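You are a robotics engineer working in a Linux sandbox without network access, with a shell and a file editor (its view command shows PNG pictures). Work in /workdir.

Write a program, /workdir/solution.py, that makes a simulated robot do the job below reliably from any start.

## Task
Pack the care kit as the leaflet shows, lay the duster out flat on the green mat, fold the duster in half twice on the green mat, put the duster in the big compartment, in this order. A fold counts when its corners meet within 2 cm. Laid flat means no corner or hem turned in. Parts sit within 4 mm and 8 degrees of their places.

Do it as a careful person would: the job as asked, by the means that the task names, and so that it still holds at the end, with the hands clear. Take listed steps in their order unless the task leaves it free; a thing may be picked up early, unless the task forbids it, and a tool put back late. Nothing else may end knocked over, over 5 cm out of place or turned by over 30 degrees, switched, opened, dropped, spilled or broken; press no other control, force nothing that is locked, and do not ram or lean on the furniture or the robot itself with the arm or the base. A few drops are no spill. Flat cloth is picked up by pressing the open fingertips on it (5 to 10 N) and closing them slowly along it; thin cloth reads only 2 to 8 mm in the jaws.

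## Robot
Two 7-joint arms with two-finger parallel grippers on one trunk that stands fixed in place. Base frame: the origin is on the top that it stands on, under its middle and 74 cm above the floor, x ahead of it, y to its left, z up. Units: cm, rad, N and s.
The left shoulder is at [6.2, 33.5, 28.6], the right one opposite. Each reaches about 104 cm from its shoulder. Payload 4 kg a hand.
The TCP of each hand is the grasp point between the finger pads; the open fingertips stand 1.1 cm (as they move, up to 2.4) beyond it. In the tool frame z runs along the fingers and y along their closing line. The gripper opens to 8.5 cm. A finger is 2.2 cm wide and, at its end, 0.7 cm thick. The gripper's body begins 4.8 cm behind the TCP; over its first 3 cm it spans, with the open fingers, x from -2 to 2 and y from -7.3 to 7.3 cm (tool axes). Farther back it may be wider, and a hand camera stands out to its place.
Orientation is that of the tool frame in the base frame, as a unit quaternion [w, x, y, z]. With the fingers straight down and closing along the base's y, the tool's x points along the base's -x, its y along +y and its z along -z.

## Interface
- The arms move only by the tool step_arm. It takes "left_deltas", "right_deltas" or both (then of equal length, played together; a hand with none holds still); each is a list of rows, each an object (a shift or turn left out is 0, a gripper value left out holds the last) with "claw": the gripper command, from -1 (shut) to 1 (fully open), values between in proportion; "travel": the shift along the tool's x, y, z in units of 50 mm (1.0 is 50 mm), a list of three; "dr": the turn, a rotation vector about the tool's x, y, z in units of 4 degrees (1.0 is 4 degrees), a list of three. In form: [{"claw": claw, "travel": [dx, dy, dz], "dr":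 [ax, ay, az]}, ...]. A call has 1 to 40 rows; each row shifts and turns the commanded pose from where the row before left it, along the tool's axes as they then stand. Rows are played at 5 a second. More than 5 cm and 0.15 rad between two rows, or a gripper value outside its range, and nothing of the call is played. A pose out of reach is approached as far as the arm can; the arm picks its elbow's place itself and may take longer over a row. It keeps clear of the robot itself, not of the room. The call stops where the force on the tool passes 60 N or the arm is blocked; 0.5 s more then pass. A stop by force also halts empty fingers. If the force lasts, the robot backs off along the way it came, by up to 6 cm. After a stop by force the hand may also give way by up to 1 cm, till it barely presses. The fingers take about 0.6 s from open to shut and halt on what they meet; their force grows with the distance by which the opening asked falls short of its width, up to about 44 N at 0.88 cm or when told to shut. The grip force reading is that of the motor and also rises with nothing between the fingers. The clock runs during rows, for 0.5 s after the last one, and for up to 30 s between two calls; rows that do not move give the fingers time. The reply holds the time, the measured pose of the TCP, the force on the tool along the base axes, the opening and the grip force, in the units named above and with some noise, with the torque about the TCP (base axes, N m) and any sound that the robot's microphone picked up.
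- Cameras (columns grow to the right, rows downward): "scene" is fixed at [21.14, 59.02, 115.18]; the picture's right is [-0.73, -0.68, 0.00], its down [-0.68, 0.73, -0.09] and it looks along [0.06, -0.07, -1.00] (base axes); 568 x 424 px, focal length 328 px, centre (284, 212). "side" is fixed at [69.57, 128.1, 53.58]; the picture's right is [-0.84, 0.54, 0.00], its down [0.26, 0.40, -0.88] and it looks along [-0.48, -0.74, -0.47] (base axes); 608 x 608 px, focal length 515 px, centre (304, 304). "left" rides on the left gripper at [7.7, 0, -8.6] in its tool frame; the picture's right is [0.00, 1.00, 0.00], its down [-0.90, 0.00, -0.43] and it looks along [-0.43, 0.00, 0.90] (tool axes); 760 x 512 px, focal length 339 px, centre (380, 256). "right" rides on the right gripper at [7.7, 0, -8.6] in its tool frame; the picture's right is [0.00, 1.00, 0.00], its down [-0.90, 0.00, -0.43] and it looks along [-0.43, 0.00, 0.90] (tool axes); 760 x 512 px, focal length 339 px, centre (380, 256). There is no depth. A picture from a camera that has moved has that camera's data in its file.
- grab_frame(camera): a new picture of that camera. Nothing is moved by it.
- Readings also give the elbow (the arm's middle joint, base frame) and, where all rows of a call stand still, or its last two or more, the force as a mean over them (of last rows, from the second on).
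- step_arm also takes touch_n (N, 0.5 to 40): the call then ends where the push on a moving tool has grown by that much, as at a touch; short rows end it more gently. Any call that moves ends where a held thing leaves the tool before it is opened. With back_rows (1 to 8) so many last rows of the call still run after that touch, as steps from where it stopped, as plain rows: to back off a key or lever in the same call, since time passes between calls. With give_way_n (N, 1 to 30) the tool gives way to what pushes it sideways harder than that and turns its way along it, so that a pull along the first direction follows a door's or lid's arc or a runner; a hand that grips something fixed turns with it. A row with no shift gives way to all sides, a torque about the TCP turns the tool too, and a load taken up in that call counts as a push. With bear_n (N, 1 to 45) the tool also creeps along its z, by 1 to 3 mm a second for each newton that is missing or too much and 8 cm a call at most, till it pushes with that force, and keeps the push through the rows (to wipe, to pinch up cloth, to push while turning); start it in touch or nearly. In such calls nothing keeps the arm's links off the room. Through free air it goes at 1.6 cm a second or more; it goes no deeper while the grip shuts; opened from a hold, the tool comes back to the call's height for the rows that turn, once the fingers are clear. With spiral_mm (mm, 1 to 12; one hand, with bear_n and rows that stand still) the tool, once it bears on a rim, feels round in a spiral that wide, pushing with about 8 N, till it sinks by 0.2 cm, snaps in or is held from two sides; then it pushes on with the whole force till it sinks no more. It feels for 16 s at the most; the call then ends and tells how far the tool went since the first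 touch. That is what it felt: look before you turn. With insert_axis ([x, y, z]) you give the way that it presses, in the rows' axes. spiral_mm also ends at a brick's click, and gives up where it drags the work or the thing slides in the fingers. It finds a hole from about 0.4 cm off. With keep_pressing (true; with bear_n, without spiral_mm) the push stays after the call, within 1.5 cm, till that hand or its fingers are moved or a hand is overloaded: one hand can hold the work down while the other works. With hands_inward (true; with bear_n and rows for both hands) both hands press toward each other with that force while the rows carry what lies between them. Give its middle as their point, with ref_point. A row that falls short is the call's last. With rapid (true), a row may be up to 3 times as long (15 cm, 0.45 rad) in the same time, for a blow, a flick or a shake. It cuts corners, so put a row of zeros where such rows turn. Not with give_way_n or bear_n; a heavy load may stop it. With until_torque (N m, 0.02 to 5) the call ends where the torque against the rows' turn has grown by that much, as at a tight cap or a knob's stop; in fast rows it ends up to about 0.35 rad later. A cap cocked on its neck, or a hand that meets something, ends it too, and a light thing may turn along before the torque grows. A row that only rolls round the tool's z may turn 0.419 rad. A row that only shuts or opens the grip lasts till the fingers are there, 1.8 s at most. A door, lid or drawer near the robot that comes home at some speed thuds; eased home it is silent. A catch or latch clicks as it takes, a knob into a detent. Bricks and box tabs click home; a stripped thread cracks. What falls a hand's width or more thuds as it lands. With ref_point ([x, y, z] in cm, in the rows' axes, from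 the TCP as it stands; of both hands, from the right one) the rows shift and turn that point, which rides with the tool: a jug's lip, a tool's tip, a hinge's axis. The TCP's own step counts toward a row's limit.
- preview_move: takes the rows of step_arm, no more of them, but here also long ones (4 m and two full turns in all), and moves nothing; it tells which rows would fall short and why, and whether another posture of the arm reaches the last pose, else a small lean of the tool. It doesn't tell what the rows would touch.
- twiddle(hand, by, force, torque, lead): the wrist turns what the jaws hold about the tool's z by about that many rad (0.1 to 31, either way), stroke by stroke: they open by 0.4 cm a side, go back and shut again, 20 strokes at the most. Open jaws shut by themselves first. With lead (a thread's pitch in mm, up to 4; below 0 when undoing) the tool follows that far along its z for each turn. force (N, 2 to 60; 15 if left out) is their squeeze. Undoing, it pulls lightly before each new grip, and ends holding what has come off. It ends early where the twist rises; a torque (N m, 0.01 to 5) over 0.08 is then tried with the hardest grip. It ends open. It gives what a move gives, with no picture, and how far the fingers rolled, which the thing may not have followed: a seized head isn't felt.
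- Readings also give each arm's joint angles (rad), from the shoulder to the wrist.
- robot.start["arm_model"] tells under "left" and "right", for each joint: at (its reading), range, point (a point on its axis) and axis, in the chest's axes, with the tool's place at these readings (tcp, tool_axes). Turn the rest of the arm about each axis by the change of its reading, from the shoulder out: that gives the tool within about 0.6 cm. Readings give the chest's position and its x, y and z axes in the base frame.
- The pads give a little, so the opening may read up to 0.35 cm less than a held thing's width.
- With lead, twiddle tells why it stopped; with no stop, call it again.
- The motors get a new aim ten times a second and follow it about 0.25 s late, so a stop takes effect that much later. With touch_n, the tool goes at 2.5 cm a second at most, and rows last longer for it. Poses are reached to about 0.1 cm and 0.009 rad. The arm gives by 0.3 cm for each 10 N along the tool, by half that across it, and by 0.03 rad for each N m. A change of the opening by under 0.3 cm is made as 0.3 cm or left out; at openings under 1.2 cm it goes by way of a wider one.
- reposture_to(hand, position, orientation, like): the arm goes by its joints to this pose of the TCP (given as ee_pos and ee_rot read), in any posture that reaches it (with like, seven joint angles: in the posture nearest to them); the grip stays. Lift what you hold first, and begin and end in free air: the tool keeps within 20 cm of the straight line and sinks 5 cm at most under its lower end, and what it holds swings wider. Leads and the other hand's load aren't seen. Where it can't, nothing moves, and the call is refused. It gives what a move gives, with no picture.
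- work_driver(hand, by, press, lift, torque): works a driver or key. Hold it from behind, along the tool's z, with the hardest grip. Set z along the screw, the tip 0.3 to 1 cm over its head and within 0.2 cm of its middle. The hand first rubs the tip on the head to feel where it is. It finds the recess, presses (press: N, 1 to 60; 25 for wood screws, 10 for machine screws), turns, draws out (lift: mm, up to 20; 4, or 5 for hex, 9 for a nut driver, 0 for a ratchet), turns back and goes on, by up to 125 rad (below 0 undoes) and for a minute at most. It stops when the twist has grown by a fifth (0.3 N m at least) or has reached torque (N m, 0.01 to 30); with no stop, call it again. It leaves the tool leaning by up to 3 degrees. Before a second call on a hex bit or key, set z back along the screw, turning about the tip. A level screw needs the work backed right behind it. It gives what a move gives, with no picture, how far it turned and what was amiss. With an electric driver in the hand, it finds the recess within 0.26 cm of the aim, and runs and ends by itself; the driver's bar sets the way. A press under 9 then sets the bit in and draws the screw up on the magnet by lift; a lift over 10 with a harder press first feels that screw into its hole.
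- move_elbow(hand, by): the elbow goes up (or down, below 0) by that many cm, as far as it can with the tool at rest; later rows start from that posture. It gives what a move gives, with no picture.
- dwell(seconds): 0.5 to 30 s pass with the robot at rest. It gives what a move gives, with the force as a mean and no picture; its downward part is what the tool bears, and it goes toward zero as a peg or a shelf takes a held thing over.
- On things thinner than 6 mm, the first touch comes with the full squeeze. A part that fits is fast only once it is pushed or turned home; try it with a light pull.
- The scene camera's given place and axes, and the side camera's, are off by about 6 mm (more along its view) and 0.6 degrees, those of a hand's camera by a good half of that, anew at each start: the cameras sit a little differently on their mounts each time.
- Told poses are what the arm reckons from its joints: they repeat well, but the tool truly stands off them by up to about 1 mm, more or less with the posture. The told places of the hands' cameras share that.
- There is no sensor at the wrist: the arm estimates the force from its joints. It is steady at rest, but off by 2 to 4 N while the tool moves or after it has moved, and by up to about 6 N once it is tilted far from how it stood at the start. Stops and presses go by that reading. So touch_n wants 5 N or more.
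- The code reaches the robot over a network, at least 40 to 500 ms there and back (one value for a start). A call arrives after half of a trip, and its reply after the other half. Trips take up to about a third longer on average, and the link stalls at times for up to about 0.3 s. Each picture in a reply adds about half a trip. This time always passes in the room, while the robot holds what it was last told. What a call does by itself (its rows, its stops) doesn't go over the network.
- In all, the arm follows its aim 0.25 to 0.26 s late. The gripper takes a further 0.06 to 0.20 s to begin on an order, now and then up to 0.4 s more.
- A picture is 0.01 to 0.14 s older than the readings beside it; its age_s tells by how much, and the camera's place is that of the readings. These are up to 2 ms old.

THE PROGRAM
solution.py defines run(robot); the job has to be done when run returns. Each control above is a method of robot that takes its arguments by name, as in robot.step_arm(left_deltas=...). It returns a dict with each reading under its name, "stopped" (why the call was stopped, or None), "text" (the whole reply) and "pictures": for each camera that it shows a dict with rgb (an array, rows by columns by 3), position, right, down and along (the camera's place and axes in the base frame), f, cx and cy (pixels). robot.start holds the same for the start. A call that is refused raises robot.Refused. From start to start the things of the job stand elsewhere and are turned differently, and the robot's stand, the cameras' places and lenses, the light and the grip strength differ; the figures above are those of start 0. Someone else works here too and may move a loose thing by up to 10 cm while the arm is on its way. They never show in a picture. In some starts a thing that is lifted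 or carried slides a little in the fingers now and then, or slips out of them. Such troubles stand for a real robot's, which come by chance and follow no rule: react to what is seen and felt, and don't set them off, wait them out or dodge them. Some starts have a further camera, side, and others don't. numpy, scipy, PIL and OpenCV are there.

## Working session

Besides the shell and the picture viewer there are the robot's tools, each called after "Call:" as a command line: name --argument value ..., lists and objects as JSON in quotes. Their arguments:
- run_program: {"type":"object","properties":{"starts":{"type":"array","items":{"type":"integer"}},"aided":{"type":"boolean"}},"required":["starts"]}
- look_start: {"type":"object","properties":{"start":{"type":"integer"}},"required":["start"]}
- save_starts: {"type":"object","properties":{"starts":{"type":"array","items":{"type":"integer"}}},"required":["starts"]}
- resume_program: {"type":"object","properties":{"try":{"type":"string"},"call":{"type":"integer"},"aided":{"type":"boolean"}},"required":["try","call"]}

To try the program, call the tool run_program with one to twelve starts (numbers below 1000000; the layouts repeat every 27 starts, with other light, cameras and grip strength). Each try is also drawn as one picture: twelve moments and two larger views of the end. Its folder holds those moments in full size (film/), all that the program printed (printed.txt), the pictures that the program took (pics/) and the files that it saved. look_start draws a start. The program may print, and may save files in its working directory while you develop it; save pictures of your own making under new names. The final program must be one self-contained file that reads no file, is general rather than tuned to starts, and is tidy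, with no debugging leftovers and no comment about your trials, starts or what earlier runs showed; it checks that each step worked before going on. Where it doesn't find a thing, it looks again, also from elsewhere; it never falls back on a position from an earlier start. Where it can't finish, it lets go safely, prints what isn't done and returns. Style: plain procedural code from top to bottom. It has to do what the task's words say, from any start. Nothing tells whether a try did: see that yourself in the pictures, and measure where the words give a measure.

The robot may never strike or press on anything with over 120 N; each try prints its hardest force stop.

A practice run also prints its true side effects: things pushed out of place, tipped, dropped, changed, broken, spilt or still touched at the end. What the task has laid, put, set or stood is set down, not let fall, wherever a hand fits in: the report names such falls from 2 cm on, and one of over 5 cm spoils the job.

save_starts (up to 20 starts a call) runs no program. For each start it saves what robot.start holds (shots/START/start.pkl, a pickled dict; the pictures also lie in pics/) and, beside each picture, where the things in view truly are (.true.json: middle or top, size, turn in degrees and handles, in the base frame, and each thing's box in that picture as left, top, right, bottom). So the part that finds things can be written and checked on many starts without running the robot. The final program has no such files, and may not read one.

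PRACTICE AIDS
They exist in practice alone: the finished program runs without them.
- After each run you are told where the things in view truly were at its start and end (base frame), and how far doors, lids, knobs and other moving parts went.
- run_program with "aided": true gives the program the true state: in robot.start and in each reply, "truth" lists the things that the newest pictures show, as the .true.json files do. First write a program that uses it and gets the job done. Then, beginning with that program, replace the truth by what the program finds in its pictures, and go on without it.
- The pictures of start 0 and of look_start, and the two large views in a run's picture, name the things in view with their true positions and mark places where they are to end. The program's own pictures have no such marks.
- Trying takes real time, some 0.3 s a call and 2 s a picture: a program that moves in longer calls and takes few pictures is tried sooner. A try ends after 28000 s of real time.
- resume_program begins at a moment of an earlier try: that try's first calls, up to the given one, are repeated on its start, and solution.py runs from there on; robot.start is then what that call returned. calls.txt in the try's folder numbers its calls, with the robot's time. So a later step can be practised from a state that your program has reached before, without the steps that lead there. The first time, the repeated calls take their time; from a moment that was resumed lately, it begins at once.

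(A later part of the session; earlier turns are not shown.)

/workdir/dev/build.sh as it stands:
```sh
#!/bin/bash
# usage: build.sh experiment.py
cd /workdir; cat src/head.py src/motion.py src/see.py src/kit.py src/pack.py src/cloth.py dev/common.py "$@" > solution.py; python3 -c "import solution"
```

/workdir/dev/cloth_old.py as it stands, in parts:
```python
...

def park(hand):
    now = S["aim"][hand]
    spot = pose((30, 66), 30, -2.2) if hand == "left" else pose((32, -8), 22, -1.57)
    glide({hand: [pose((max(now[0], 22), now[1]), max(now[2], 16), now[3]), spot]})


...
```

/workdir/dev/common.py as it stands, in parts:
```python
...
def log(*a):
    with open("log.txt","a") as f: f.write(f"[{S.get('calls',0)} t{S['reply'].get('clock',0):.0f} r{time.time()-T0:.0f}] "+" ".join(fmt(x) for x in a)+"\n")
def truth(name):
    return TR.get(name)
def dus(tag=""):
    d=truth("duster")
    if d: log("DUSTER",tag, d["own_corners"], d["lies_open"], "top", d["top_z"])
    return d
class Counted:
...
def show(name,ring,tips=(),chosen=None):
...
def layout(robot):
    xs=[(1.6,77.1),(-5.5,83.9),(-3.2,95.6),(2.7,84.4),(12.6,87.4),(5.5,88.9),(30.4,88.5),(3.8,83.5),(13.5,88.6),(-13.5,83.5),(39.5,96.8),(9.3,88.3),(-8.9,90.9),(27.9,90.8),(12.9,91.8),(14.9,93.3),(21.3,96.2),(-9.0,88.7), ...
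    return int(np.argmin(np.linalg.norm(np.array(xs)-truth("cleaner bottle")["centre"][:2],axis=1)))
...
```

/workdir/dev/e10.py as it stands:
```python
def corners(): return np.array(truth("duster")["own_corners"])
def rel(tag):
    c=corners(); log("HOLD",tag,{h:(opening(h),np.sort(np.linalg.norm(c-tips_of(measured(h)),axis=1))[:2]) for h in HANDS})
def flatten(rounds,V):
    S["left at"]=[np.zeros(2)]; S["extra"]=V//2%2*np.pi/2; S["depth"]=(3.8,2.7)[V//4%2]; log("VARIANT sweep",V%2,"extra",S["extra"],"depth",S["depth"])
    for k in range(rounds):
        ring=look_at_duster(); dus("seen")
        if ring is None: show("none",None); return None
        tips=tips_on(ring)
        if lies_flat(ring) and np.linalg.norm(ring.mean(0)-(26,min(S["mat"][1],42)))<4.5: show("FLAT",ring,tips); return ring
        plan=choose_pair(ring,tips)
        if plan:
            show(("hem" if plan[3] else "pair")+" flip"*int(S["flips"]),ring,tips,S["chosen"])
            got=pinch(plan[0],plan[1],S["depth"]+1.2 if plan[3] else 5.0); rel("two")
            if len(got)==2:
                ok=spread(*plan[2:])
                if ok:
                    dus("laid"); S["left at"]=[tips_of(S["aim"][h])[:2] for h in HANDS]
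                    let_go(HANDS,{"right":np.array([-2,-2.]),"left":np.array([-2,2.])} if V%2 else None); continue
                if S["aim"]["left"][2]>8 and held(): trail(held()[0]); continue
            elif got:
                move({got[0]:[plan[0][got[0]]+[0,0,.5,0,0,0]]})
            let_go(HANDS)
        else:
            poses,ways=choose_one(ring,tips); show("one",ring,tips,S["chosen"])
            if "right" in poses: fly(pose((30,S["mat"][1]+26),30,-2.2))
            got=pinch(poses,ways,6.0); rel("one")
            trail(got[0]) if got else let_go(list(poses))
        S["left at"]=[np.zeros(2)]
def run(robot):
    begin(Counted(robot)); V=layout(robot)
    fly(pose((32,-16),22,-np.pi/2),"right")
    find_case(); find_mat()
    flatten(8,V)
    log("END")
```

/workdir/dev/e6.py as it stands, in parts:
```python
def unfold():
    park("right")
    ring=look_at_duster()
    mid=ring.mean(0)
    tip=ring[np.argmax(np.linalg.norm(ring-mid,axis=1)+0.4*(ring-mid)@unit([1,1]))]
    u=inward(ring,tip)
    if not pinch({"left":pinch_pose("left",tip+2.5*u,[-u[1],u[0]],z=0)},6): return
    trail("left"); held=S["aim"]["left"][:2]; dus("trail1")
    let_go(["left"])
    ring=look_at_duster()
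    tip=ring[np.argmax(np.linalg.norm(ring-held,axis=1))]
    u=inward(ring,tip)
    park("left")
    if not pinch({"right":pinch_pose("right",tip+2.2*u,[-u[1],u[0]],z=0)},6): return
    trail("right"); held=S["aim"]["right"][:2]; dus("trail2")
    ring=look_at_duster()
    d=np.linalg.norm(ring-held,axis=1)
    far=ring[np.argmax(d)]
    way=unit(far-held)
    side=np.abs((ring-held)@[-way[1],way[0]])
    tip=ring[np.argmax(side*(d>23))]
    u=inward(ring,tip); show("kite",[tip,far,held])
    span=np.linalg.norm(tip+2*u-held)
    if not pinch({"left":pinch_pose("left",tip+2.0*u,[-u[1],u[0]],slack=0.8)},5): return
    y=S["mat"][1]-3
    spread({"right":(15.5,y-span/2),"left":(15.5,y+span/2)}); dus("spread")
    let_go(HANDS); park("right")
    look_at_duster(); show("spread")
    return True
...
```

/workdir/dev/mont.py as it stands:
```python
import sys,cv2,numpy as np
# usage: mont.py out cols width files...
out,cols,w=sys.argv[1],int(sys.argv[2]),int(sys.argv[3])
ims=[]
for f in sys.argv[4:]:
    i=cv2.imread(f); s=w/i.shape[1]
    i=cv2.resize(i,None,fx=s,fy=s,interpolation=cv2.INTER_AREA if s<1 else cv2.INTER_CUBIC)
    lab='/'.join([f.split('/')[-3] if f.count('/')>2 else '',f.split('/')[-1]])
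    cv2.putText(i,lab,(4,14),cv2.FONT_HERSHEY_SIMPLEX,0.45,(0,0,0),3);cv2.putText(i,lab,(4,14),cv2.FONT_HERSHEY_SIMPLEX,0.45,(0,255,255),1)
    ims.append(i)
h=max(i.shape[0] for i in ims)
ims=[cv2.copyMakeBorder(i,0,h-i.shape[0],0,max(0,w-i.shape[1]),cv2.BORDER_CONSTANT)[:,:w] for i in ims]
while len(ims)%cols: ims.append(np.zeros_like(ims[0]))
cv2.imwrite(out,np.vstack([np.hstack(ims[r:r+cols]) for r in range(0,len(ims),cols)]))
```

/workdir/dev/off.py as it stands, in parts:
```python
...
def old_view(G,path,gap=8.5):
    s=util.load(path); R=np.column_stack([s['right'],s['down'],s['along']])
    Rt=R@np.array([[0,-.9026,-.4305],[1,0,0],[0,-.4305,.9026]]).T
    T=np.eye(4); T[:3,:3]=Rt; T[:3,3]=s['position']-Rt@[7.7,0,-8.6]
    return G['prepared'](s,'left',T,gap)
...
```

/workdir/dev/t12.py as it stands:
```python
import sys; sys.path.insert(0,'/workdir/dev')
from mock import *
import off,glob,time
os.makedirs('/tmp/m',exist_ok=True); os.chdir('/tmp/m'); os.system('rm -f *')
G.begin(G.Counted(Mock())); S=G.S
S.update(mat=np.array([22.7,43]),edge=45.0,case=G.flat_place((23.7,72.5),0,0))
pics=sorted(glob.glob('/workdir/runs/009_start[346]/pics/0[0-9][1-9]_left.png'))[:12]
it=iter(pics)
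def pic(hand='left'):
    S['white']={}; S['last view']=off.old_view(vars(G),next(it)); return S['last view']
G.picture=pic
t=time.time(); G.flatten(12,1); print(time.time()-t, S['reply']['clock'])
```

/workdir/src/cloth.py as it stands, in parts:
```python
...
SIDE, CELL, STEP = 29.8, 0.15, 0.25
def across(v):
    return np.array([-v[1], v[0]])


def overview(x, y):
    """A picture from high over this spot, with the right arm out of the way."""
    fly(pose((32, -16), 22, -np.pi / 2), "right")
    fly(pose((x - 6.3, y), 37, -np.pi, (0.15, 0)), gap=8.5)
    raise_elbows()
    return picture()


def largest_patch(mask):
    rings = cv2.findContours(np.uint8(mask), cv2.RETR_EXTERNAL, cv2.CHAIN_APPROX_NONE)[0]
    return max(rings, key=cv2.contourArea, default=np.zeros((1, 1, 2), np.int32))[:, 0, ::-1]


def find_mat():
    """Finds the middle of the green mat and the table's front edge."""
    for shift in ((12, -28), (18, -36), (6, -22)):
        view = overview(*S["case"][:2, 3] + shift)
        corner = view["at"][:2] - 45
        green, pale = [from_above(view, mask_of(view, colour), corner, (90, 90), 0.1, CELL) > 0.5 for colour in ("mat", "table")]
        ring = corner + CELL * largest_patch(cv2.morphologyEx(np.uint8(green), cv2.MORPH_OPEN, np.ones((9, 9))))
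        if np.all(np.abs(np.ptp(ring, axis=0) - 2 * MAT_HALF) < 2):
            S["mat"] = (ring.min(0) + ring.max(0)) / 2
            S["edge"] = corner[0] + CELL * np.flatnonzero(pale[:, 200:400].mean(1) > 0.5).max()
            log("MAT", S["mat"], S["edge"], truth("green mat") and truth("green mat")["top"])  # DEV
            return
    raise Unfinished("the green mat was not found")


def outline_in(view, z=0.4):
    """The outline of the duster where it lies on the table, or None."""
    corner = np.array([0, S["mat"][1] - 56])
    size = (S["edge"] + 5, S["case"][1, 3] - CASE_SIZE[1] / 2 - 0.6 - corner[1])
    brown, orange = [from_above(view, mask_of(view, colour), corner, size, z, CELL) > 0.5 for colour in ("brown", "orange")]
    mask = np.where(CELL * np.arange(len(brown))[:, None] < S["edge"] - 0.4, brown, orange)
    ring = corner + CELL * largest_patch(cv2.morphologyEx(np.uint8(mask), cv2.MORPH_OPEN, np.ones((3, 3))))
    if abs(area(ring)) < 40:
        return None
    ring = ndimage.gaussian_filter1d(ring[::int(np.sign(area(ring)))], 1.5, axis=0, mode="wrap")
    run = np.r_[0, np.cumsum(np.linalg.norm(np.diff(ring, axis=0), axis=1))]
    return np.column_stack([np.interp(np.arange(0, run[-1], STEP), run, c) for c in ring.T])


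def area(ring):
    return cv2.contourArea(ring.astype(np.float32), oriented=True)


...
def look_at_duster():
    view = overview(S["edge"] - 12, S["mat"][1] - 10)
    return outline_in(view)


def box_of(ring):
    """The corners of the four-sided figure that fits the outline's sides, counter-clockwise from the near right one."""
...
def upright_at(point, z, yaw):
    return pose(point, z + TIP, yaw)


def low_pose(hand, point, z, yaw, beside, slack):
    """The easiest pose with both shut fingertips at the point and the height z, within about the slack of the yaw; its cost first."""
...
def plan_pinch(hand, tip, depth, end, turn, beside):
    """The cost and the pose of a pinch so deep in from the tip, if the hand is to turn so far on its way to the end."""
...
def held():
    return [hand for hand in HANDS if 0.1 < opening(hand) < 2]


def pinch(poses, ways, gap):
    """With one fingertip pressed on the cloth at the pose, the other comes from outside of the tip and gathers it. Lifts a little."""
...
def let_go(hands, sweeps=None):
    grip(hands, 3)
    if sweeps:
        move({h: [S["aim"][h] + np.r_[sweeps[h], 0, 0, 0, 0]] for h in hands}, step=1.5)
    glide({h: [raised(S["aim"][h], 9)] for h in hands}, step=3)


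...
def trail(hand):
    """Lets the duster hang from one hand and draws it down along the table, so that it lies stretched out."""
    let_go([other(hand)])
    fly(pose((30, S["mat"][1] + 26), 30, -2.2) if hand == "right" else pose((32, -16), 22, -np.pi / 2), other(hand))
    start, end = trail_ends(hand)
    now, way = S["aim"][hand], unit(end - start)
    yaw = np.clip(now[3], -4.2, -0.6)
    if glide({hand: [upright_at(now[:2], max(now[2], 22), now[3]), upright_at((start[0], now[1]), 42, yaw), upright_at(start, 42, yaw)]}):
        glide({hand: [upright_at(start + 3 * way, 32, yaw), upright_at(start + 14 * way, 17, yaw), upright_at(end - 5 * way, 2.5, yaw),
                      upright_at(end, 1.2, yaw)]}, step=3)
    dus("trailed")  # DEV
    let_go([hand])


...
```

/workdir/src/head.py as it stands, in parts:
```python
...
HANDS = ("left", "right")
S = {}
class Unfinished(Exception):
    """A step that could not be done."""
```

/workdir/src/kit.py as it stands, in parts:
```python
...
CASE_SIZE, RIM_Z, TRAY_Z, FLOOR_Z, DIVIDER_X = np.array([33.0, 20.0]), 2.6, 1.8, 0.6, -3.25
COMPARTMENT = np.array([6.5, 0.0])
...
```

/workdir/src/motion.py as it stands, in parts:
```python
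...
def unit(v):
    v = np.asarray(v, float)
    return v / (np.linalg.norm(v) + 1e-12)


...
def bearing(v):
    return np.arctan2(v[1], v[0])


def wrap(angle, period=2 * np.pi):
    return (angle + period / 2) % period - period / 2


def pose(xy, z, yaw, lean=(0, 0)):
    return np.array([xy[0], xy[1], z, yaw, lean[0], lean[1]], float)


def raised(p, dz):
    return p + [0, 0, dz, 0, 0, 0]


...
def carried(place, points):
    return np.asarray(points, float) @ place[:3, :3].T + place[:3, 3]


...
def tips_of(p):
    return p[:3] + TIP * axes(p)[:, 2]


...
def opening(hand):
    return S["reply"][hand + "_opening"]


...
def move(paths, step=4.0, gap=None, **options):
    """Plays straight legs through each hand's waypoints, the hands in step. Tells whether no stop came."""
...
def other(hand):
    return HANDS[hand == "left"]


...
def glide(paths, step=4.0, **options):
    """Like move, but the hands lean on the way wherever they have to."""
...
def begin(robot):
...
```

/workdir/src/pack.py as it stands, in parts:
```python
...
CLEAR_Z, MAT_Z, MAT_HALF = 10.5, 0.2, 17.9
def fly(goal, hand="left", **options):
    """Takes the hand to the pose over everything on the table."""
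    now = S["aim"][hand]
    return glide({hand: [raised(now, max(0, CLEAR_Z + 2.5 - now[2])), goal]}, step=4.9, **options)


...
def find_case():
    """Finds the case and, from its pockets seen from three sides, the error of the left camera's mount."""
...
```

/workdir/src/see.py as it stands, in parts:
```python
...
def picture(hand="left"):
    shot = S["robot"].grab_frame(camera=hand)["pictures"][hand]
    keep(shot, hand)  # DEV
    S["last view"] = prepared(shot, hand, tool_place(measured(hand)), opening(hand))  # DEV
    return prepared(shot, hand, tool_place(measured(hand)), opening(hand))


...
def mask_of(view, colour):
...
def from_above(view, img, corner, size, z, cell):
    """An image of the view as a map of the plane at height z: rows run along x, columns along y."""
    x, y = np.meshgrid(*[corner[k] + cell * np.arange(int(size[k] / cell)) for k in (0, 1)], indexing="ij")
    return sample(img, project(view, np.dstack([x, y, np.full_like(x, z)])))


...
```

```bash
cd /workdir; python3 - <<'EOF'
s=open('src/cloth.py').read()
s=s.replace('''def overview(x, y):
    """A picture from high over this spot, with the right arm out of the way."""
    fly(pose((32, -16), 22, -np.pi / 2), "right")
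    fly(pose((x - 6.3, y), 37, -np.pi, (0.15, 0)), gap=8.5)
''','''def park_right():
    fly(pose((32, -18), 22, -np.pi / 2), "right")


def overview(shift):
    """A picture from high over the table in front of the left arm, with the right arm out of the way."""
    park_right()
    fly(pose(S["shoulder"]["left"][:2] + (26, 2) + shift, 37, -np.pi), gap=8.5)
''')
a=s.index("    for shift in ((12, -28)"); b=s.index('def outline_in')
s=s[:a]+'''    for shift in ((0, 6), (7, 0), (4, 14)):
        view = overview(shift)
        corner = view["at"][:2] - 45
        green, pale = [from_above(view, mask_of(view, colour), corner, (90, 90), 0.1, CELL) for colour in ("mat", "table")]
        ring = largest_patch(cv2.morphologyEx(np.uint8(green > 0.5), cv2.MORPH_OPEN, np.ones((9, 9))))
        low, high = ring.min(0), ring.max(0)
        beyond = pale[high[0] + 6:, low[1]:high[1] + 1].mean(1) < 0.5
        if np.all(np.abs((high - low) * CELL - 2 * MAT_HALF) < 2) and beyond.any():
            S["mat"], S["edge"] = corner + CELL * (low + high) / 2, corner[0] + CELL * (high[0] + 6 + beyond.argmax())
            log("MAT", S["mat"], S["edge"], truth("green mat") and truth("green mat")["top"])  # DEV
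            return
    raise Unfinished("the green mat was not found")


'''+s[b:]
s=s.replace('''overview(S["edge"] - 12, S["mat"][1] - 10)''','''overview((0, 0))''')
s=s.replace("0.1 < opening(hand) < 2","0.09 < opening(hand) < 2")
s=s.replace('''    fly(pose((30, S["mat"][1] + 26), 30, -2.2) if hand == "right" else pose((32, -16), 22, -np.pi / 2), other(hand))
''','''    park(other(hand))
''')
s=s.replace('''def park_right():
    fly(pose((32, -18), 22, -np.pi / 2), "right")
''','''def park(hand):
    fly(pose((32, -18), 22, -np.pi / 2) if hand == "right" else pose((32, 68), 28, -2.2), hand)
''').replace("park_right()",'park("right")')
s+='''

# ---------------------------------------------------------------- folding

def corner_tip(corners, k):
    return dict(at=corners[k], way=unit(unit(corners[k - 1] - corners[k]) + unit(corners[(k + 1) % 4] - corners[k])))


def arch(start, end, height):
    """Poses that carry the fingertips over in an arch, from one pose to another."""
    path = []
    for angle in np.linspace(0, np.pi, 9)[1:]:
        share = (1 - np.cos(angle)) / 2
        p = start + share * (end - start)
        p[:3] += tips_of(start) + share * (tips_of(end) - tips_of(start)) - tips_of(p) + [0, 0, height * np.sin(angle)]
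        path.append(p)
    return path


def first_fold(corners, depth, extra, sweep, height):
    """Both hands take the far corners over onto the near ones."""
    ends, ways, outward_ways, poses = {}, {}, {}, {"left": upright_at(corners[2], 0, -np.pi / 2)}
    for hand, far, near, turn in (("right", 1, 0, extra), ("left", 2, 3, -extra)):
        tip, goal = corner_tip(corners, far), corner_tip(corners, near)
        end = goal["at"] + depth * goal["way"]
        poses[hand] = plan_pinch(hand, tip, depth, end, turn, poses[other(hand)])[1]
        cost, ends[hand] = low_pose(hand, end, 1.0, poses[hand][3] + turn, raised(S["aim"][other(hand)], 99), 0.4)
        ways[hand], outward_ways[hand] = tip["way"], -sweep * goal["way"]
        log("fold plan", hand, poses[hand], ends[hand], cost)  # DEV
    if len(pinch(poses, ways, depth + 1.2)) == 2:
        rel("fold 1")  # DEV
        glide({h: arch(S["aim"][h], ends[h], height) for h in HANDS}, step=2.5)
        dus("folded")  # DEV
        let_go(HANDS, outward_ways if sweep else None)
    else:
        move({h: [raised(p, 0.5)] for h, p in poses.items()})
        let_go(HANDS)


def side_tip(corners, k):
    """The middle of the side that follows the corner k, as a tip."""
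    a, b = corners[k], corners[(k + 1) % 4]
    return dict(at=(a + b) / 2, way=across(unit(b - a)))


def second_fold(corners, depth, lean, sweep, height):
    """The left hand takes the right end over onto the left one."""
    tip, goal = side_tip(corners, 0), side_tip(corners, 2)
    point = tip["at"] + depth * tip["way"]
    start = low_pose("left", point, MAT_Z, bearing(tip["way"]) - 1.5 * np.pi, S["aim"]["right"], 0)[1]
    end = pose((0, 0), 0, wrap(bearing(goal["way"])) - np.pi / 2, lean * goal["way"])
    end[:3] = np.r_[goal["at"] + depth * goal["way"], 1.4 + np.sin(lean)] - tips_of(end)
    if pinch({"left": start}, {"left": tip["way"]}, depth + 1.2):
        glide({"left": arch(S["aim"]["left"], end, height)}, step=2.5)
        dus("folded twice")  # DEV
        let_go(["left"], {"left": -sweep * goal["way"]} if sweep else None)
    else:
        let_go(["left"])


def put_away(corners, depth):
    """The left hand takes the folded duster by its open end and draws it into the big compartment."""
    tip, goal = side_tip(corners, 2), carried(S["case"], np.r_[COMPARTMENT, FLOOR_Z])[:2]
    point = tip["at"] + depth * tip["way"]
    start = low_pose("left", point, MAT_Z + 0.4, wrap(bearing(tip["way"])) - np.pi / 2, S["aim"]["right"], 0)[1]
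    if pinch({"left": start}, {"left": tip["way"]}, depth + 1.3):
        length = np.linalg.norm(tip["at"] - side_tip(corners, 0)["at"])
        end = goal + (0, length / 2 - depth)
        glide({"left": [upright_at(point + 3 * tip["way"], 9, start[3]), upright_at(point + 5 * tip["way"], 14, start[3])]
               + [upright_at(end - (0, back), z, -np.pi) for back, z in ((16, 14), (10, 10.5), (4, 5), (-0.7, 2.5), (0, 1.9))]}, step=2.5)
        dus("put")  # DEV
    let_go(["left"])
'''
open('src/cloth.py','w').write(s)
s=open('dev/e10.py').read()
a=s.index("def run(")
s=s[:a].replace('''fly(pose((30,S["mat"][1]+26),30,-2.2))''','park("left")')
s=s.replace('''S["extra"]=V//2%2*np.pi/2; S["depth"]=(3.8,2.7)[V//4%2]''','''S["extra"]=V//2%2*np.pi/2; S["depth"]=(3.5,2.6)[V//4%2]''')
s+='''def gaps(tag,*v):
    c=corners(); D=distance.squareform(distance.pdist(c[:,:2]))+99*np.eye(4)
    log("RESULT",tag,v,"nearest",D.min(1),"max",distance.pdist(c[:,:2]).max(),c,"top",truth("duster")["top_z"],truth("duster")["lies_open"])
    return D.min(1).max()
def run(robot):
    begin(Counted(robot)); V=layout(robot)
    park("right"); find_case(); find_mat()
    ring=flatten(9,V)
    if ring is not None:
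        first_fold(box_of(ring),S["depth"],S["extra"],3*(V%2),11)
        ring=look_at_duster(); show("fold1",ring)
        if gaps("fold1",V)<6:
            second_fold(box_of(ring),3.3,0.6*(V//2%2),3*(V%2),10)
            ring=look_at_duster(); show("fold2",ring); gaps("fold2",V)
            if area(ring)<330:
                put_away(box_of(ring),3.8); fly(pose(S["case"][:2,3]+(3,0),22,-np.pi)); picture(); gaps("put",V)
    log("END")
'''
open('dev/e10.py','w').write(s)
s=open('dev/t12.py').read()
s+='''
C=np.array([[11.3,25.5],[41,25.5],[41,55.3],[11.3,55.3]])
for extra in (0,np.pi/2): G.first_fold(C,3,extra,3,11); G.overview((0,0))
C[1:3,0]=26.5; G.second_fold(C,3.3,.6,3,10); G.overview((0,0)); C[:2,1]=40; G.put_away(C,3.8)
G.picture=lambda: off.old_view(vars(G),pics[0]); G.find_mat()
os.system("grep -E 'fold plan|MAT' log.txt")
'''
s=s.replace("S['white']={}; S['last view']=off.old_view(vars(G),next(it))","S['white']={}; S['last view']=off.old_view(vars(G),next(it,pics[0]))")
open('dev/t12.py','w').write(s)
EOF
dev/build.sh dev/e10.py; python3 dev/t12.py 2>&1 | tail -30
```

```text
[156 t391 r6] fold plan right [38.88 27.62 2.55 -2.36 -0.00 -0.00] [13.76 27.74 3.59 -2.81 -0.35 -0.12] 1.55
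[156 t391 r6] fold plan left [38.88 53.18 2.55 -3.93 -0.00 0.00] [13.38 53.24 3.54 -4.08 0.13 -0.18] 0.75
[167 t415 r6] fold plan right [38.88 27.62 2.55 -2.36 -0.00 -0.00] [14.01 27.04 3.56 -0.79 -0.42 0.42] 1.83
[167 t415 r6] fold plan left [38.88 53.18 2.55 -0.79 0.00 -0.00] [13.45 53.22 3.49 -2.21 -0.09 -0.12] 0.52
[197 t477 r6] MAT [22.75 43.02] 45.48 None
5.487090349197388 390.6
```

Call:
run_program --starts '[8,9,10,11,12,13,14,15]' --aided true

```text
start 8: the program ran to its end; ended at 341 s after 133 calls; force stops 0; side effects: none; picture: runs/015_start8/film.png
truly, at the start (base frame, cm): string wax stick middle [33.6, 86.8, 3.2], turned 63.0 degrees; cleaner bottle middle [13.5, 88.6, 4.3], turned -116.0 degrees; lemon oil bottle middle [17.9, 94.6, 3.8], turned 54.0 degrees; pick tin middle [0.4, 86.2, 1.5], turned -55.0 degrees; steel slide middle [25.0, 93.0, 2.8], turned -115.0 degrees; fret eraser middle [24.7, 86.3, 1.4], turned 92.0 degrees; string winder middle [37.9, 93.8, 1.1], turned -173.0 degrees; duster middle [27.8, 12.0, 2.7], its own corners [[23.2, 5.8, 0.4], [25.0, 12.7, 0.1], [28.4, 20.7, 0.1], [28.4, 4.9, 0.1]], 18% lying open; green mat top [22.7, 43.0, 0.2], turned 90.0 degrees; big compartment top [30.2, 72.5, 0.6], turned 90.0 degrees; folded teal t-shirt middle [25.0, -12.5, 3.1], turned 91.0 degrees; folded teal t-shirt middle [24.7, -12.9, 1.0], turned 89.0 degrees; care case middle [23.7, 72.5, 1.3], turned 90.0 degrees
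truly, at the end (base frame, cm): string wax stick middle [33.6, 86.8, 3.2], turned 63.0 degrees; cleaner bottle middle [13.5, 88.6, 4.3], turned -116.0 degrees; lemon oil bottle middle [17.9, 94.6, 3.8], turned 54.0 degrees; pick tin middle [0.4, 86.2, 1.5], turned -55.0 degrees; steel slide middle [25.0, 93.0, 2.8], turned -115.0 degrees; fret eraser middle [24.7, 86.3, 1.4], turned 92.0 degrees; string winder middle [37.9, 93.8, 1.1], turned -173.0 degrees; duster middle [22.2, 38.4, 0.5], its own corners [[32.2, 21.2, 0.1], [36.9, 49.2, 0.5], [16.3, 54.6, 2.1], [18.6, 28.6, 1.1]], 78% lying open; green mat top [22.7, 43.0, 0.2], turned 90.0 degrees; big compartment top [30.2, 72.5, 0.6], turned 90.0 degrees; care case middle [23.7, 72.5, 1.3], turned 90.0 degrees; leaflet middle [-11.5, 56.0, 13.3], turned 89.0 degrees; folded teal t-shirt middle [25.0, -12.5, 3.1], turned 91.0 degrees; folded teal t-shirt middle [24.7, -12.9, 1.0], turned 89.0 degrees

start 9: the program ran to its end; ended at 289 s after 141 calls; force stops 0; side effects: none; picture: runs/015_start9/film.png
truly, at the start (base frame, cm): string wax stick middle [14.2, 96.0, 3.2], turned -104.0 degrees; cleaner bottle middle [-13.5, 83.5, 4.3], turned 21.0 degrees; lemon oil bottle middle [2.8, 86.8, 3.8], turned -94.0 degrees; pick tin middle [12.9, 86.9, 1.5], turned 168.0 degrees; steel slide middle [6.6, 92.3, 2.8], turned 64.0 degrees; fret eraser middle [19.2, 88.5, 1.4], turned -17.0 degrees; string winder middle [33.4, 91.6, 1.1], turned 22.0 degrees; duster middle [25.0, 10.6, 2.2], its own corners [[17.1, 7.3, 1.5], [20.8, 12.5, 0.1], [30.2, 19.3, 0.1], [22.0, 2.3, 0.1]], 20% lying open; green mat top [17.7, 43.0, 0.2], turned 90.0 degrees; big compartment top [25.2,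 72.5, 0.6], turned 90.0 degrees; folded teal t-shirt middle [20.0, -12.5, 3.1], turned 91.0 degrees; folded teal t-shirt middle [19.7, -12.9, 1.0], turned 89.0 degrees
truly, at the end (base frame, cm): string wax stick middle [14.2, 96.0, 3.2], turned -104.0 degrees; cleaner bottle middle [-13.5, 83.5, 4.3], turned 21.0 degrees; lemon oil bottle middle [2.8, 86.8, 3.8], turned -94.0 degrees; pick tin middle [12.9, 86.9, 1.5], turned 168.0 degrees; steel slide middle [6.6, 92.3, 2.8], turned 64.0 degrees; fret eraser middle [19.2, 88.5, 1.4], turned -17.0 degrees; string winder middle [33.4, 91.6, 1.1], turned 22.0 degrees; duster middle [24.9, 25.0, 2.3], its own corners [[35.5, 16.9, 0.1], [25.7, 21.4, 0.1], [16.4, 26.8, 0.7], [27.0, 20.5, 0.1]], 19% lying open; green mat top [17.7, 43.0, 0.2], turned 90.0 degrees; big compartment top [25.2, 72.5, 0.6], turned 90.0 degrees; folded teal t-shirt middle [20.0, -12.5, 3.1], turned 91.0 degrees; folded teal t-shirt middle [19.7, -12.9, 1.0], turned 89.0 degrees

start 10: the program ran to its end; ended at 332 s after 132 calls; force stops 0; side effects: none; picture: runs/015_start10/film.png
truly, at the start (base frame, cm): string wax stick middle [12.9, 86.5, 3.2], turned -92.0 degrees; cleaner bottle middle [39.5, 96.8, 4.3], turned 110.0 degrees; lemon oil bottle middle [19.2, 94.9, 3.8], turned -176.0 degrees; pick tin middle [13.5, 93.7, 1.5], turned 80.0 degrees; steel slide middle [25.5, 90.2, 2.8], turned -110.0 degrees; fret eraser middle [19.2, 86.5, 1.4], turned -8.0 degrees; string winder middle [34.9, 88.8, 1.1], turned -12.0 degrees; duster middle [31.1, 11.2, 2.1], its own corners [[24.4, 4.8, 0.9], [27.1, 12.9, 0.1], [30.2, 21.0, 0.1], [34.7, 2.0, 0.1]], 20% lying open; green mat top [22.7, 43.0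, 0.2], turned 90.0 degrees; big compartment top [30.2, 72.5, 0.6], turned 90.0 degrees; leaflet middle [-9.9, 74.4, 13.3], turned 96.0 degrees; folded teal t-shirt middle [25.0, -12.5, 3.1], turned 91.0 degrees; care case middle [23.7, 72.5, 1.3], turned 90.0 degrees; folded teal t-shirt middle [24.7, -12.9, 1.0], turned 89.0 degrees
truly, at the end (base frame, cm): string wax stick middle [12.9, 86.5, 3.2], turned -92.0 degrees; cleaner bottle middle [39.5, 96.8, 4.3], turned 110.0 degrees; lemon oil bottle middle [19.2, 94.9, 3.8], turned -176.0 degrees; pick tin middle [13.5, 93.7, 1.5], turned 80.0 degrees; steel slide middle [25.5, 90.2, 2.8], turned -110.0 degrees; fret eraser middle [19.2, 86.5, 1.4], turned -8.0 degrees; string winder middle [34.9, 88.8, 1.1], turned -12.0 degrees; duster middle [25.6, 39.0, 0.3], its own corners [[39.5, 23.9, 0.7], [13.4, 27.2, 1.3], [12.1, 53.2, 2.2], [40.8, 53.1, 0.3]], 99% lying open; green mat top [22.7, 43.0, 0.2], turned 90.0 degrees; big compartment top [30.2, 72.5, 0.6], turned 90.0 degrees; care case middle [23.7, 72.5, 1.3], turned 90.0 degrees; leaflet middle [-9.9, 74.4, 13.3], turned 96.0 degrees; folded teal t-shirt middle [25.0, -12.5, 3.1], turned 91.0 degrees; folded teal t-shirt middle [24.7, -12.9, 1.0], turned 89.0 degrees

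start 11: the program ran to its end; ended at 379 s after 146 calls; force stops 0; side effects: none; picture: runs/015_start11/film.png
truly, at the start (base frame, cm): string wax stick middle [38.0, 96.3, 3.2], turned 149.0 degrees; cleaner bottle middle [9.3, 88.3, 4.3], turned 33.0 degrees; lemon oil bottle middle [-2.1, 94.1, 3.8], turned 171.0 degrees; pick tin middle [20.3, 94.6, 1.5], turned 175.0 degrees; steel slide middle [23.3, 87.9, 2.8], turned 96.0 degrees; fret eraser middle [31.2, 89.2, 1.4], turned 142.0 degrees; string winder middle [40.0, 90.5, 1.1], turned 9.0 degrees; duster middle [28.5, 12.7, 2.2], its own corners [[20.2, 13.6, 0.9], [24.8, 14.5, 0.1], [32.2, 20.8, 0.1], [26.7, 3.7, 0.1]], 19% lying open; green mat top [22.7, 43.0, 0.2], turned 90.0 degrees; big compartment top [30.2, 72.5, 0.6], turned 90.0 degrees; leaflet middle [-10.0, 65.5, 13.3], turned 96.0 degrees; care case middle [23.7, 72.5, 1.3], turned 90.0 degrees; folded teal t-shirt middle [25.0, -12.5, 3.1], turned 91.0 degrees; folded teal t-shirt middle [24.7, -12.9, 1.0], turned 89.0 degrees
truly, at the end (base frame, cm): string wax stick middle [38.0, 96.3, 3.2], turned 149.0 degrees; cleaner bottle middle [9.3, 88.3, 4.3], turned 33.0 degrees; lemon oil bottle middle [-2.1, 94.1, 3.8], turned 171.0 degrees; pick tin middle [20.3, 94.6, 1.5], turned 175.0 degrees; steel slide middle [23.3, 87.9, 2.8], turned 96.0 degrees; fret eraser middle [31.2, 89.2, 1.4], turned 142.0 degrees; string winder middle [40.0, 90.5, 1.1], turned 9.0 degrees; duster middle [23.9, 39.3, 0.4], its own corners [[38.1, 24.1, 0.6], [10.7, 27.6, 2.2], [10.7, 54.2, 1.5], [38.5, 53.5, 0.3]], 99% lying open; green mat top [22.7, 43.0, 0.2], turned 90.0 degrees; big compartment top [30.2, 72.5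, 0.6], turned 90.0 degrees; care case middle [23.7, 72.5, 1.3], turned 90.0 degrees; leaflet middle [-10.0, 65.5, 13.3], turned 96.0 degrees; folded teal t-shirt middle [25.0, -12.5, 3.1], turned 91.0 degrees; folded teal t-shirt middle [24.7, -12.9, 1.0], turned 89.0 degrees

start 12: the program ran to its end; ended at 319 s after 140 calls; force stops 0; side effects: none; picture: runs/015_start12/film.png
truly, at the start (base frame, cm): string wax stick middle [9.5, 90.9, 3.2], turned -26.0 degrees; cleaner bottle middle [-8.9, 90.9, 4.3], turned 50.0 degrees; lemon oil bottle middle [19.1, 99.0, 3.8], turned -78.0 degrees; pick tin middle [24.3, 92.1, 1.5], turned -73.0 degrees; steel slide middle [17.8, 94.3, 2.8], turned -72.0 degrees; fret eraser middle [8.9, 99.3, 1.4], turned 165.0 degrees; string winder middle [33.8, 95.7, 1.1], turned 155.0 degrees; duster middle [21.8, 16.0, 2.3], its own corners [[13.5, 12.9, 0.6], [17.7, 19.4, 0.1], [24.8, 24.9, 0.1], [20.7, 6.1, 0.1]], 21% lying open; green mat top [17.7, 48.0, 0.2], turned 90.0 degrees; big compartment top [25.2, 77.5, 0.6], turned 90.0 degrees; folded teal t-shirt middle [20.0, -7.5, 3.1], turned 91.0 degrees; folded teal t-shirt middle [19.7, -7.9, 1.0], turned 89.0 degrees
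truly, at the end (base frame, cm): string wax stick middle [9.5, 90.9, 3.2], turned -26.0 degrees; cleaner bottle middle [-8.9, 90.9, 4.3], turned 50.0 degrees; lemon oil bottle middle [19.1, 99.0, 3.8], turned -78.0 degrees; pick tin middle [24.3, 92.1, 1.5], turned -73.0 degrees; steel slide middle [17.8, 94.3, 2.8], turned -72.0 degrees; fret eraser middle [8.9, 99.3, 1.4], turned 165.0 degrees; string winder middle [33.8, 95.7, 1.1], turned 155.0 degrees; duster middle [22.6, 36.8, 0.7], its own corners [[15.4, 44.3, 0.3], [17.5, 20.6, 0.2], [36.4, 24.8, 0.3], [32.4, 53.9, 0.3]], 70% lying open; green mat top [17.7, 48.0, 0.2], turned 90.0 degrees; big compartment top [25.2, 77.5, 0.6], turned 90.0 degrees; care case middle [18.7, 77.5, 1.3], turned 90.0 degrees; leaflet middle [-14.4, 59.5, 13.3], turned 87.0 degrees; folded teal t-shirt middle [20.0, -7.5, 3.1], turned 91.0 degrees; folded teal t-shirt middle [19.7, -7.9, 1.0], turned 89.0 degrees

start 13: the program ran to its end; ended at 314 s after 139 calls; force stops 0; side effects: none; picture: runs/015_start13/film.png
truly, at the start (base frame, cm): string wax stick middle [36.3, 86.7, 3.2], turned -93.0 degrees; cleaner bottle middle [27.9, 90.8, 4.3], turned -78.0 degrees; lemon oil bottle middle [14.9, 86.9, 3.8], turned 178.0 degrees; pick tin middle [-1.5, 91.1, 1.5], turned -157.0 degrees; steel slide middle [22.7, 86.6, 2.8], turned 38.0 degrees; fret eraser middle [19.0, 94.7, 1.4], turned 108.0 degrees; string winder middle [37.4, 93.5, 1.1], turned -93.0 degrees; duster middle [28.6, 13.6, 2.3], its own corners [[20.6, 8.5, 0.8], [24.8, 17.5, 0.1], [29.2, 23.0, 0.1], [29.6, 4.8, 0.1]], 19% lying open; green mat top [22.7, 43.0, 0.2], turned 90.0 degrees; big compartment top [30.2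, 72.5, 0.6], turned 90.0 degrees; leaflet middle [-9.0, 61.6, 13.3], turned 85.0 degrees; care case middle [23.7, 72.5, 1.3], turned 90.0 degrees; folded teal t-shirt middle [25.0, -12.5, 3.1], turned 91.0 degrees; folded teal t-shirt middle [24.7, -12.9, 1.0], turned 89.0 degrees
truly, at the end (base frame, cm): string wax stick middle [36.3, 86.7, 3.2], turned -93.0 degrees; cleaner bottle middle [27.9, 90.8, 4.3], turned -78.0 degrees; lemon oil bottle middle [14.9, 86.9, 3.8], turned 178.0 degrees; pick tin middle [-1.5, 91.1, 1.5], turned -157.0 degrees; steel slide middle [22.7, 86.6, 2.8], turned 38.0 degrees; fret eraser middle [19.0, 94.7, 1.4], turned 108.0 degrees; string winder middle [37.4, 93.5, 1.1], turned -93.0 degrees; duster middle [23.3, 37.4, 0.6], its own corners [[14.7, 53.8, 2.6], [18.6, 28.7, 0.4], [30.1, 18.9, 0.9], [39.9, 45.9, 0.7]], 79% lying open; green mat top [22.7, 43.0, 0.2], turned 90.0 degrees; big compartment top [30.2, 72.5, 0.6], turned 90.0 degrees; care case middle [23.7, 72.5, 1.3], turned 90.0 degrees; leaflet middle [-9.0, 61.6, 13.3], turned 85.0 degrees; folded teal t-shirt middle [25.0, -12.5, 3.1], turned 91.0 degrees; folded teal t-shirt middle [24.7, -12.9, 1.0], turned 89.0 degrees

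start 14: the program ran to its end; ended at 336 s after 136 calls; force stops 0; side effects: none; picture: runs/015_start14/film.png
truly, at the start (base frame, cm): string wax stick middle [36.5, 98.3, 3.2], turned 66.0 degrees; cleaner bottle middle [12.9, 91.8, 4.3], turned -3.0 degrees; lemon oil bottle middle [31.1, 93.3, 3.8], turned -156.0 degrees; pick tin middle [20.5, 87.2, 1.5], turned -20.0 degrees; steel slide middle [28.5, 86.4, 2.8], turned -101.0 degrees; fret eraser middle [0.6, 83.8, 1.4], turned 7.0 degrees; string winder middle [38.6, 91.2, 1.1], turned -101.0 degrees; duster middle [27.9, 13.4, 2.3], its own corners [[19.6, 11.2, 0.1], [24.4, 18.0, 0.1], [30.4, 22.1, 0.1], [26.5, 4.2, 0.1]], 20% lying open; green mat top [22.7, 43.0, 0.2], turned 90.0 degrees; big compartment top [30.2, 72.5, 0.6], turned 90.0 degrees; care case middle [23.7, 72.5, 1.3], turned 90.0 degrees; folded teal t-shirt middle [25.0, -12.5, 3.1], turned 91.0 degrees; leaflet middle [-12.9, 54.2, 13.3], turned 91.0 degrees; folded teal t-shirt middle [24.7, -12.9, 1.0], turned 89.0 degrees
truly, at the end (base frame, cm): string wax stick middle [36.5, 98.3, 3.2], turned 66.0 degrees; cleaner bottle middle [12.9, 91.8, 4.3], turned -3.0 degrees; lemon oil bottle middle [31.1, 93.3, 3.8], turned -156.0 degrees; pick tin middle [20.5, 87.2, 1.5], turned -20.0 degrees; steel slide middle [28.5, 86.4, 2.8], turned -101.0 degrees; fret eraser middle [0.6, 83.8, 1.4], turned 7.0 degrees; string winder middle [38.6, 91.2, 1.1], turned -101.0 degrees; duster middle [25.9, 32.6, 0.4], its own corners [[40.5, 45.9, 0.3], [39.1, 17.4, 0.1], [18.2, 20.5, 2.5], [16.6, 46.9, 2.6]], 88% lying open; green mat top [22.7, 43.0, 0.2], turned 90.0 degrees; big compartment top [30.2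, 72.5, 0.6], turned 90.0 degrees; care case middle [23.7, 72.5, 1.3], turned 90.0 degrees; leaflet middle [-12.9, 54.2, 13.3], turned 91.0 degrees; folded teal t-shirt middle [25.0, -12.5, 3.1], turned 91.0 degrees; folded teal t-shirt middle [24.7, -12.9, 1.0], turned 89.0 degrees

start 15: the program ran to its end; ended at 307 s after 138 calls; force stops 0; side effects: none; picture: runs/015_start15/film.png
truly, at the start (base frame, cm): string wax stick middle [38.3, 95.4, 3.2], turned -72.0 degrees; cleaner bottle middle [14.9, 93.3, 4.3], turned -63.0 degrees; lemon oil bottle middle [32.1, 96.5, 3.8], turned -33.0 degrees; pick tin middle [21.6, 90.6, 1.5], turned 92.0 degrees; steel slide middle [42.4, 93.7, 2.8], turned -101.0 degrees; fret eraser middle [29.2, 87.5, 1.4], turned 90.0 degrees; string winder middle [35.4, 88.4, 1.1], turned -96.0 degrees; duster middle [24.1, 12.3, 2.4], its own corners [[15.9, 10.9, 0.9], [20.9, 14.6, 0.1], [30.1, 19.1, 0.1], [20.8, 4.0, 0.1]], 19% lying open; green mat top [22.7, 43.0, 0.2], turned 90.0 degrees; big compartment top [30.2, 72.5, 0.6], turned 90.0 degrees; folded teal t-shirt middle [25.0, -12.5, 3.1], turned 91.0 degrees; folded teal t-shirt middle [24.7, -12.9, 1.0], turned 89.0 degrees
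truly, at the end (base frame, cm): string wax stick middle [38.3, 95.4, 3.2], turned -72.0 degrees; cleaner bottle middle [14.9, 93.3, 4.3], turned -63.0 degrees; lemon oil bottle middle [32.1, 96.5, 3.8], turned -33.0 degrees; pick tin middle [21.6, 90.6, 1.5], turned 92.0 degrees; steel slide middle [42.4, 93.7, 2.8], turned -101.0 degrees; fret eraser middle [29.2, 87.5, 1.4], turned 90.0 degrees; string winder middle [35.4, 88.4, 1.1], turned -96.0 degrees; duster middle [24.2, 31.5, 0.4], its own corners [[37.5, 16.3, 0.1], [15.6, 18.1, 0.3], [16.7, 46.1, 1.0], [37.8, 44.9, 1.2]], 85% lying open; green mat top [22.7, 43.0, 0.2], turned 90.0 degrees; big compartment top [30.2, 72.5, 0.6], turned 90.0 degrees; care case middle [23.7, 72.5, 1.3], turned 90.0 degrees; leaflet middle [-8.6, 69.6, 13.3], turned 77.0 degrees; folded teal t-shirt middle [25.0, -12.5, 3.1], turned 91.0 degrees; folded teal t-shirt middle [24.7, -12.9, 1.0], turned 89.0 degrees
```

```bash
cd /workdir; python3 dev/mont.py pics/a.png 9 220 runs/015_start{8,9,10,11,12,13,14,15}/v0*.png
```

```text
(no output)
```

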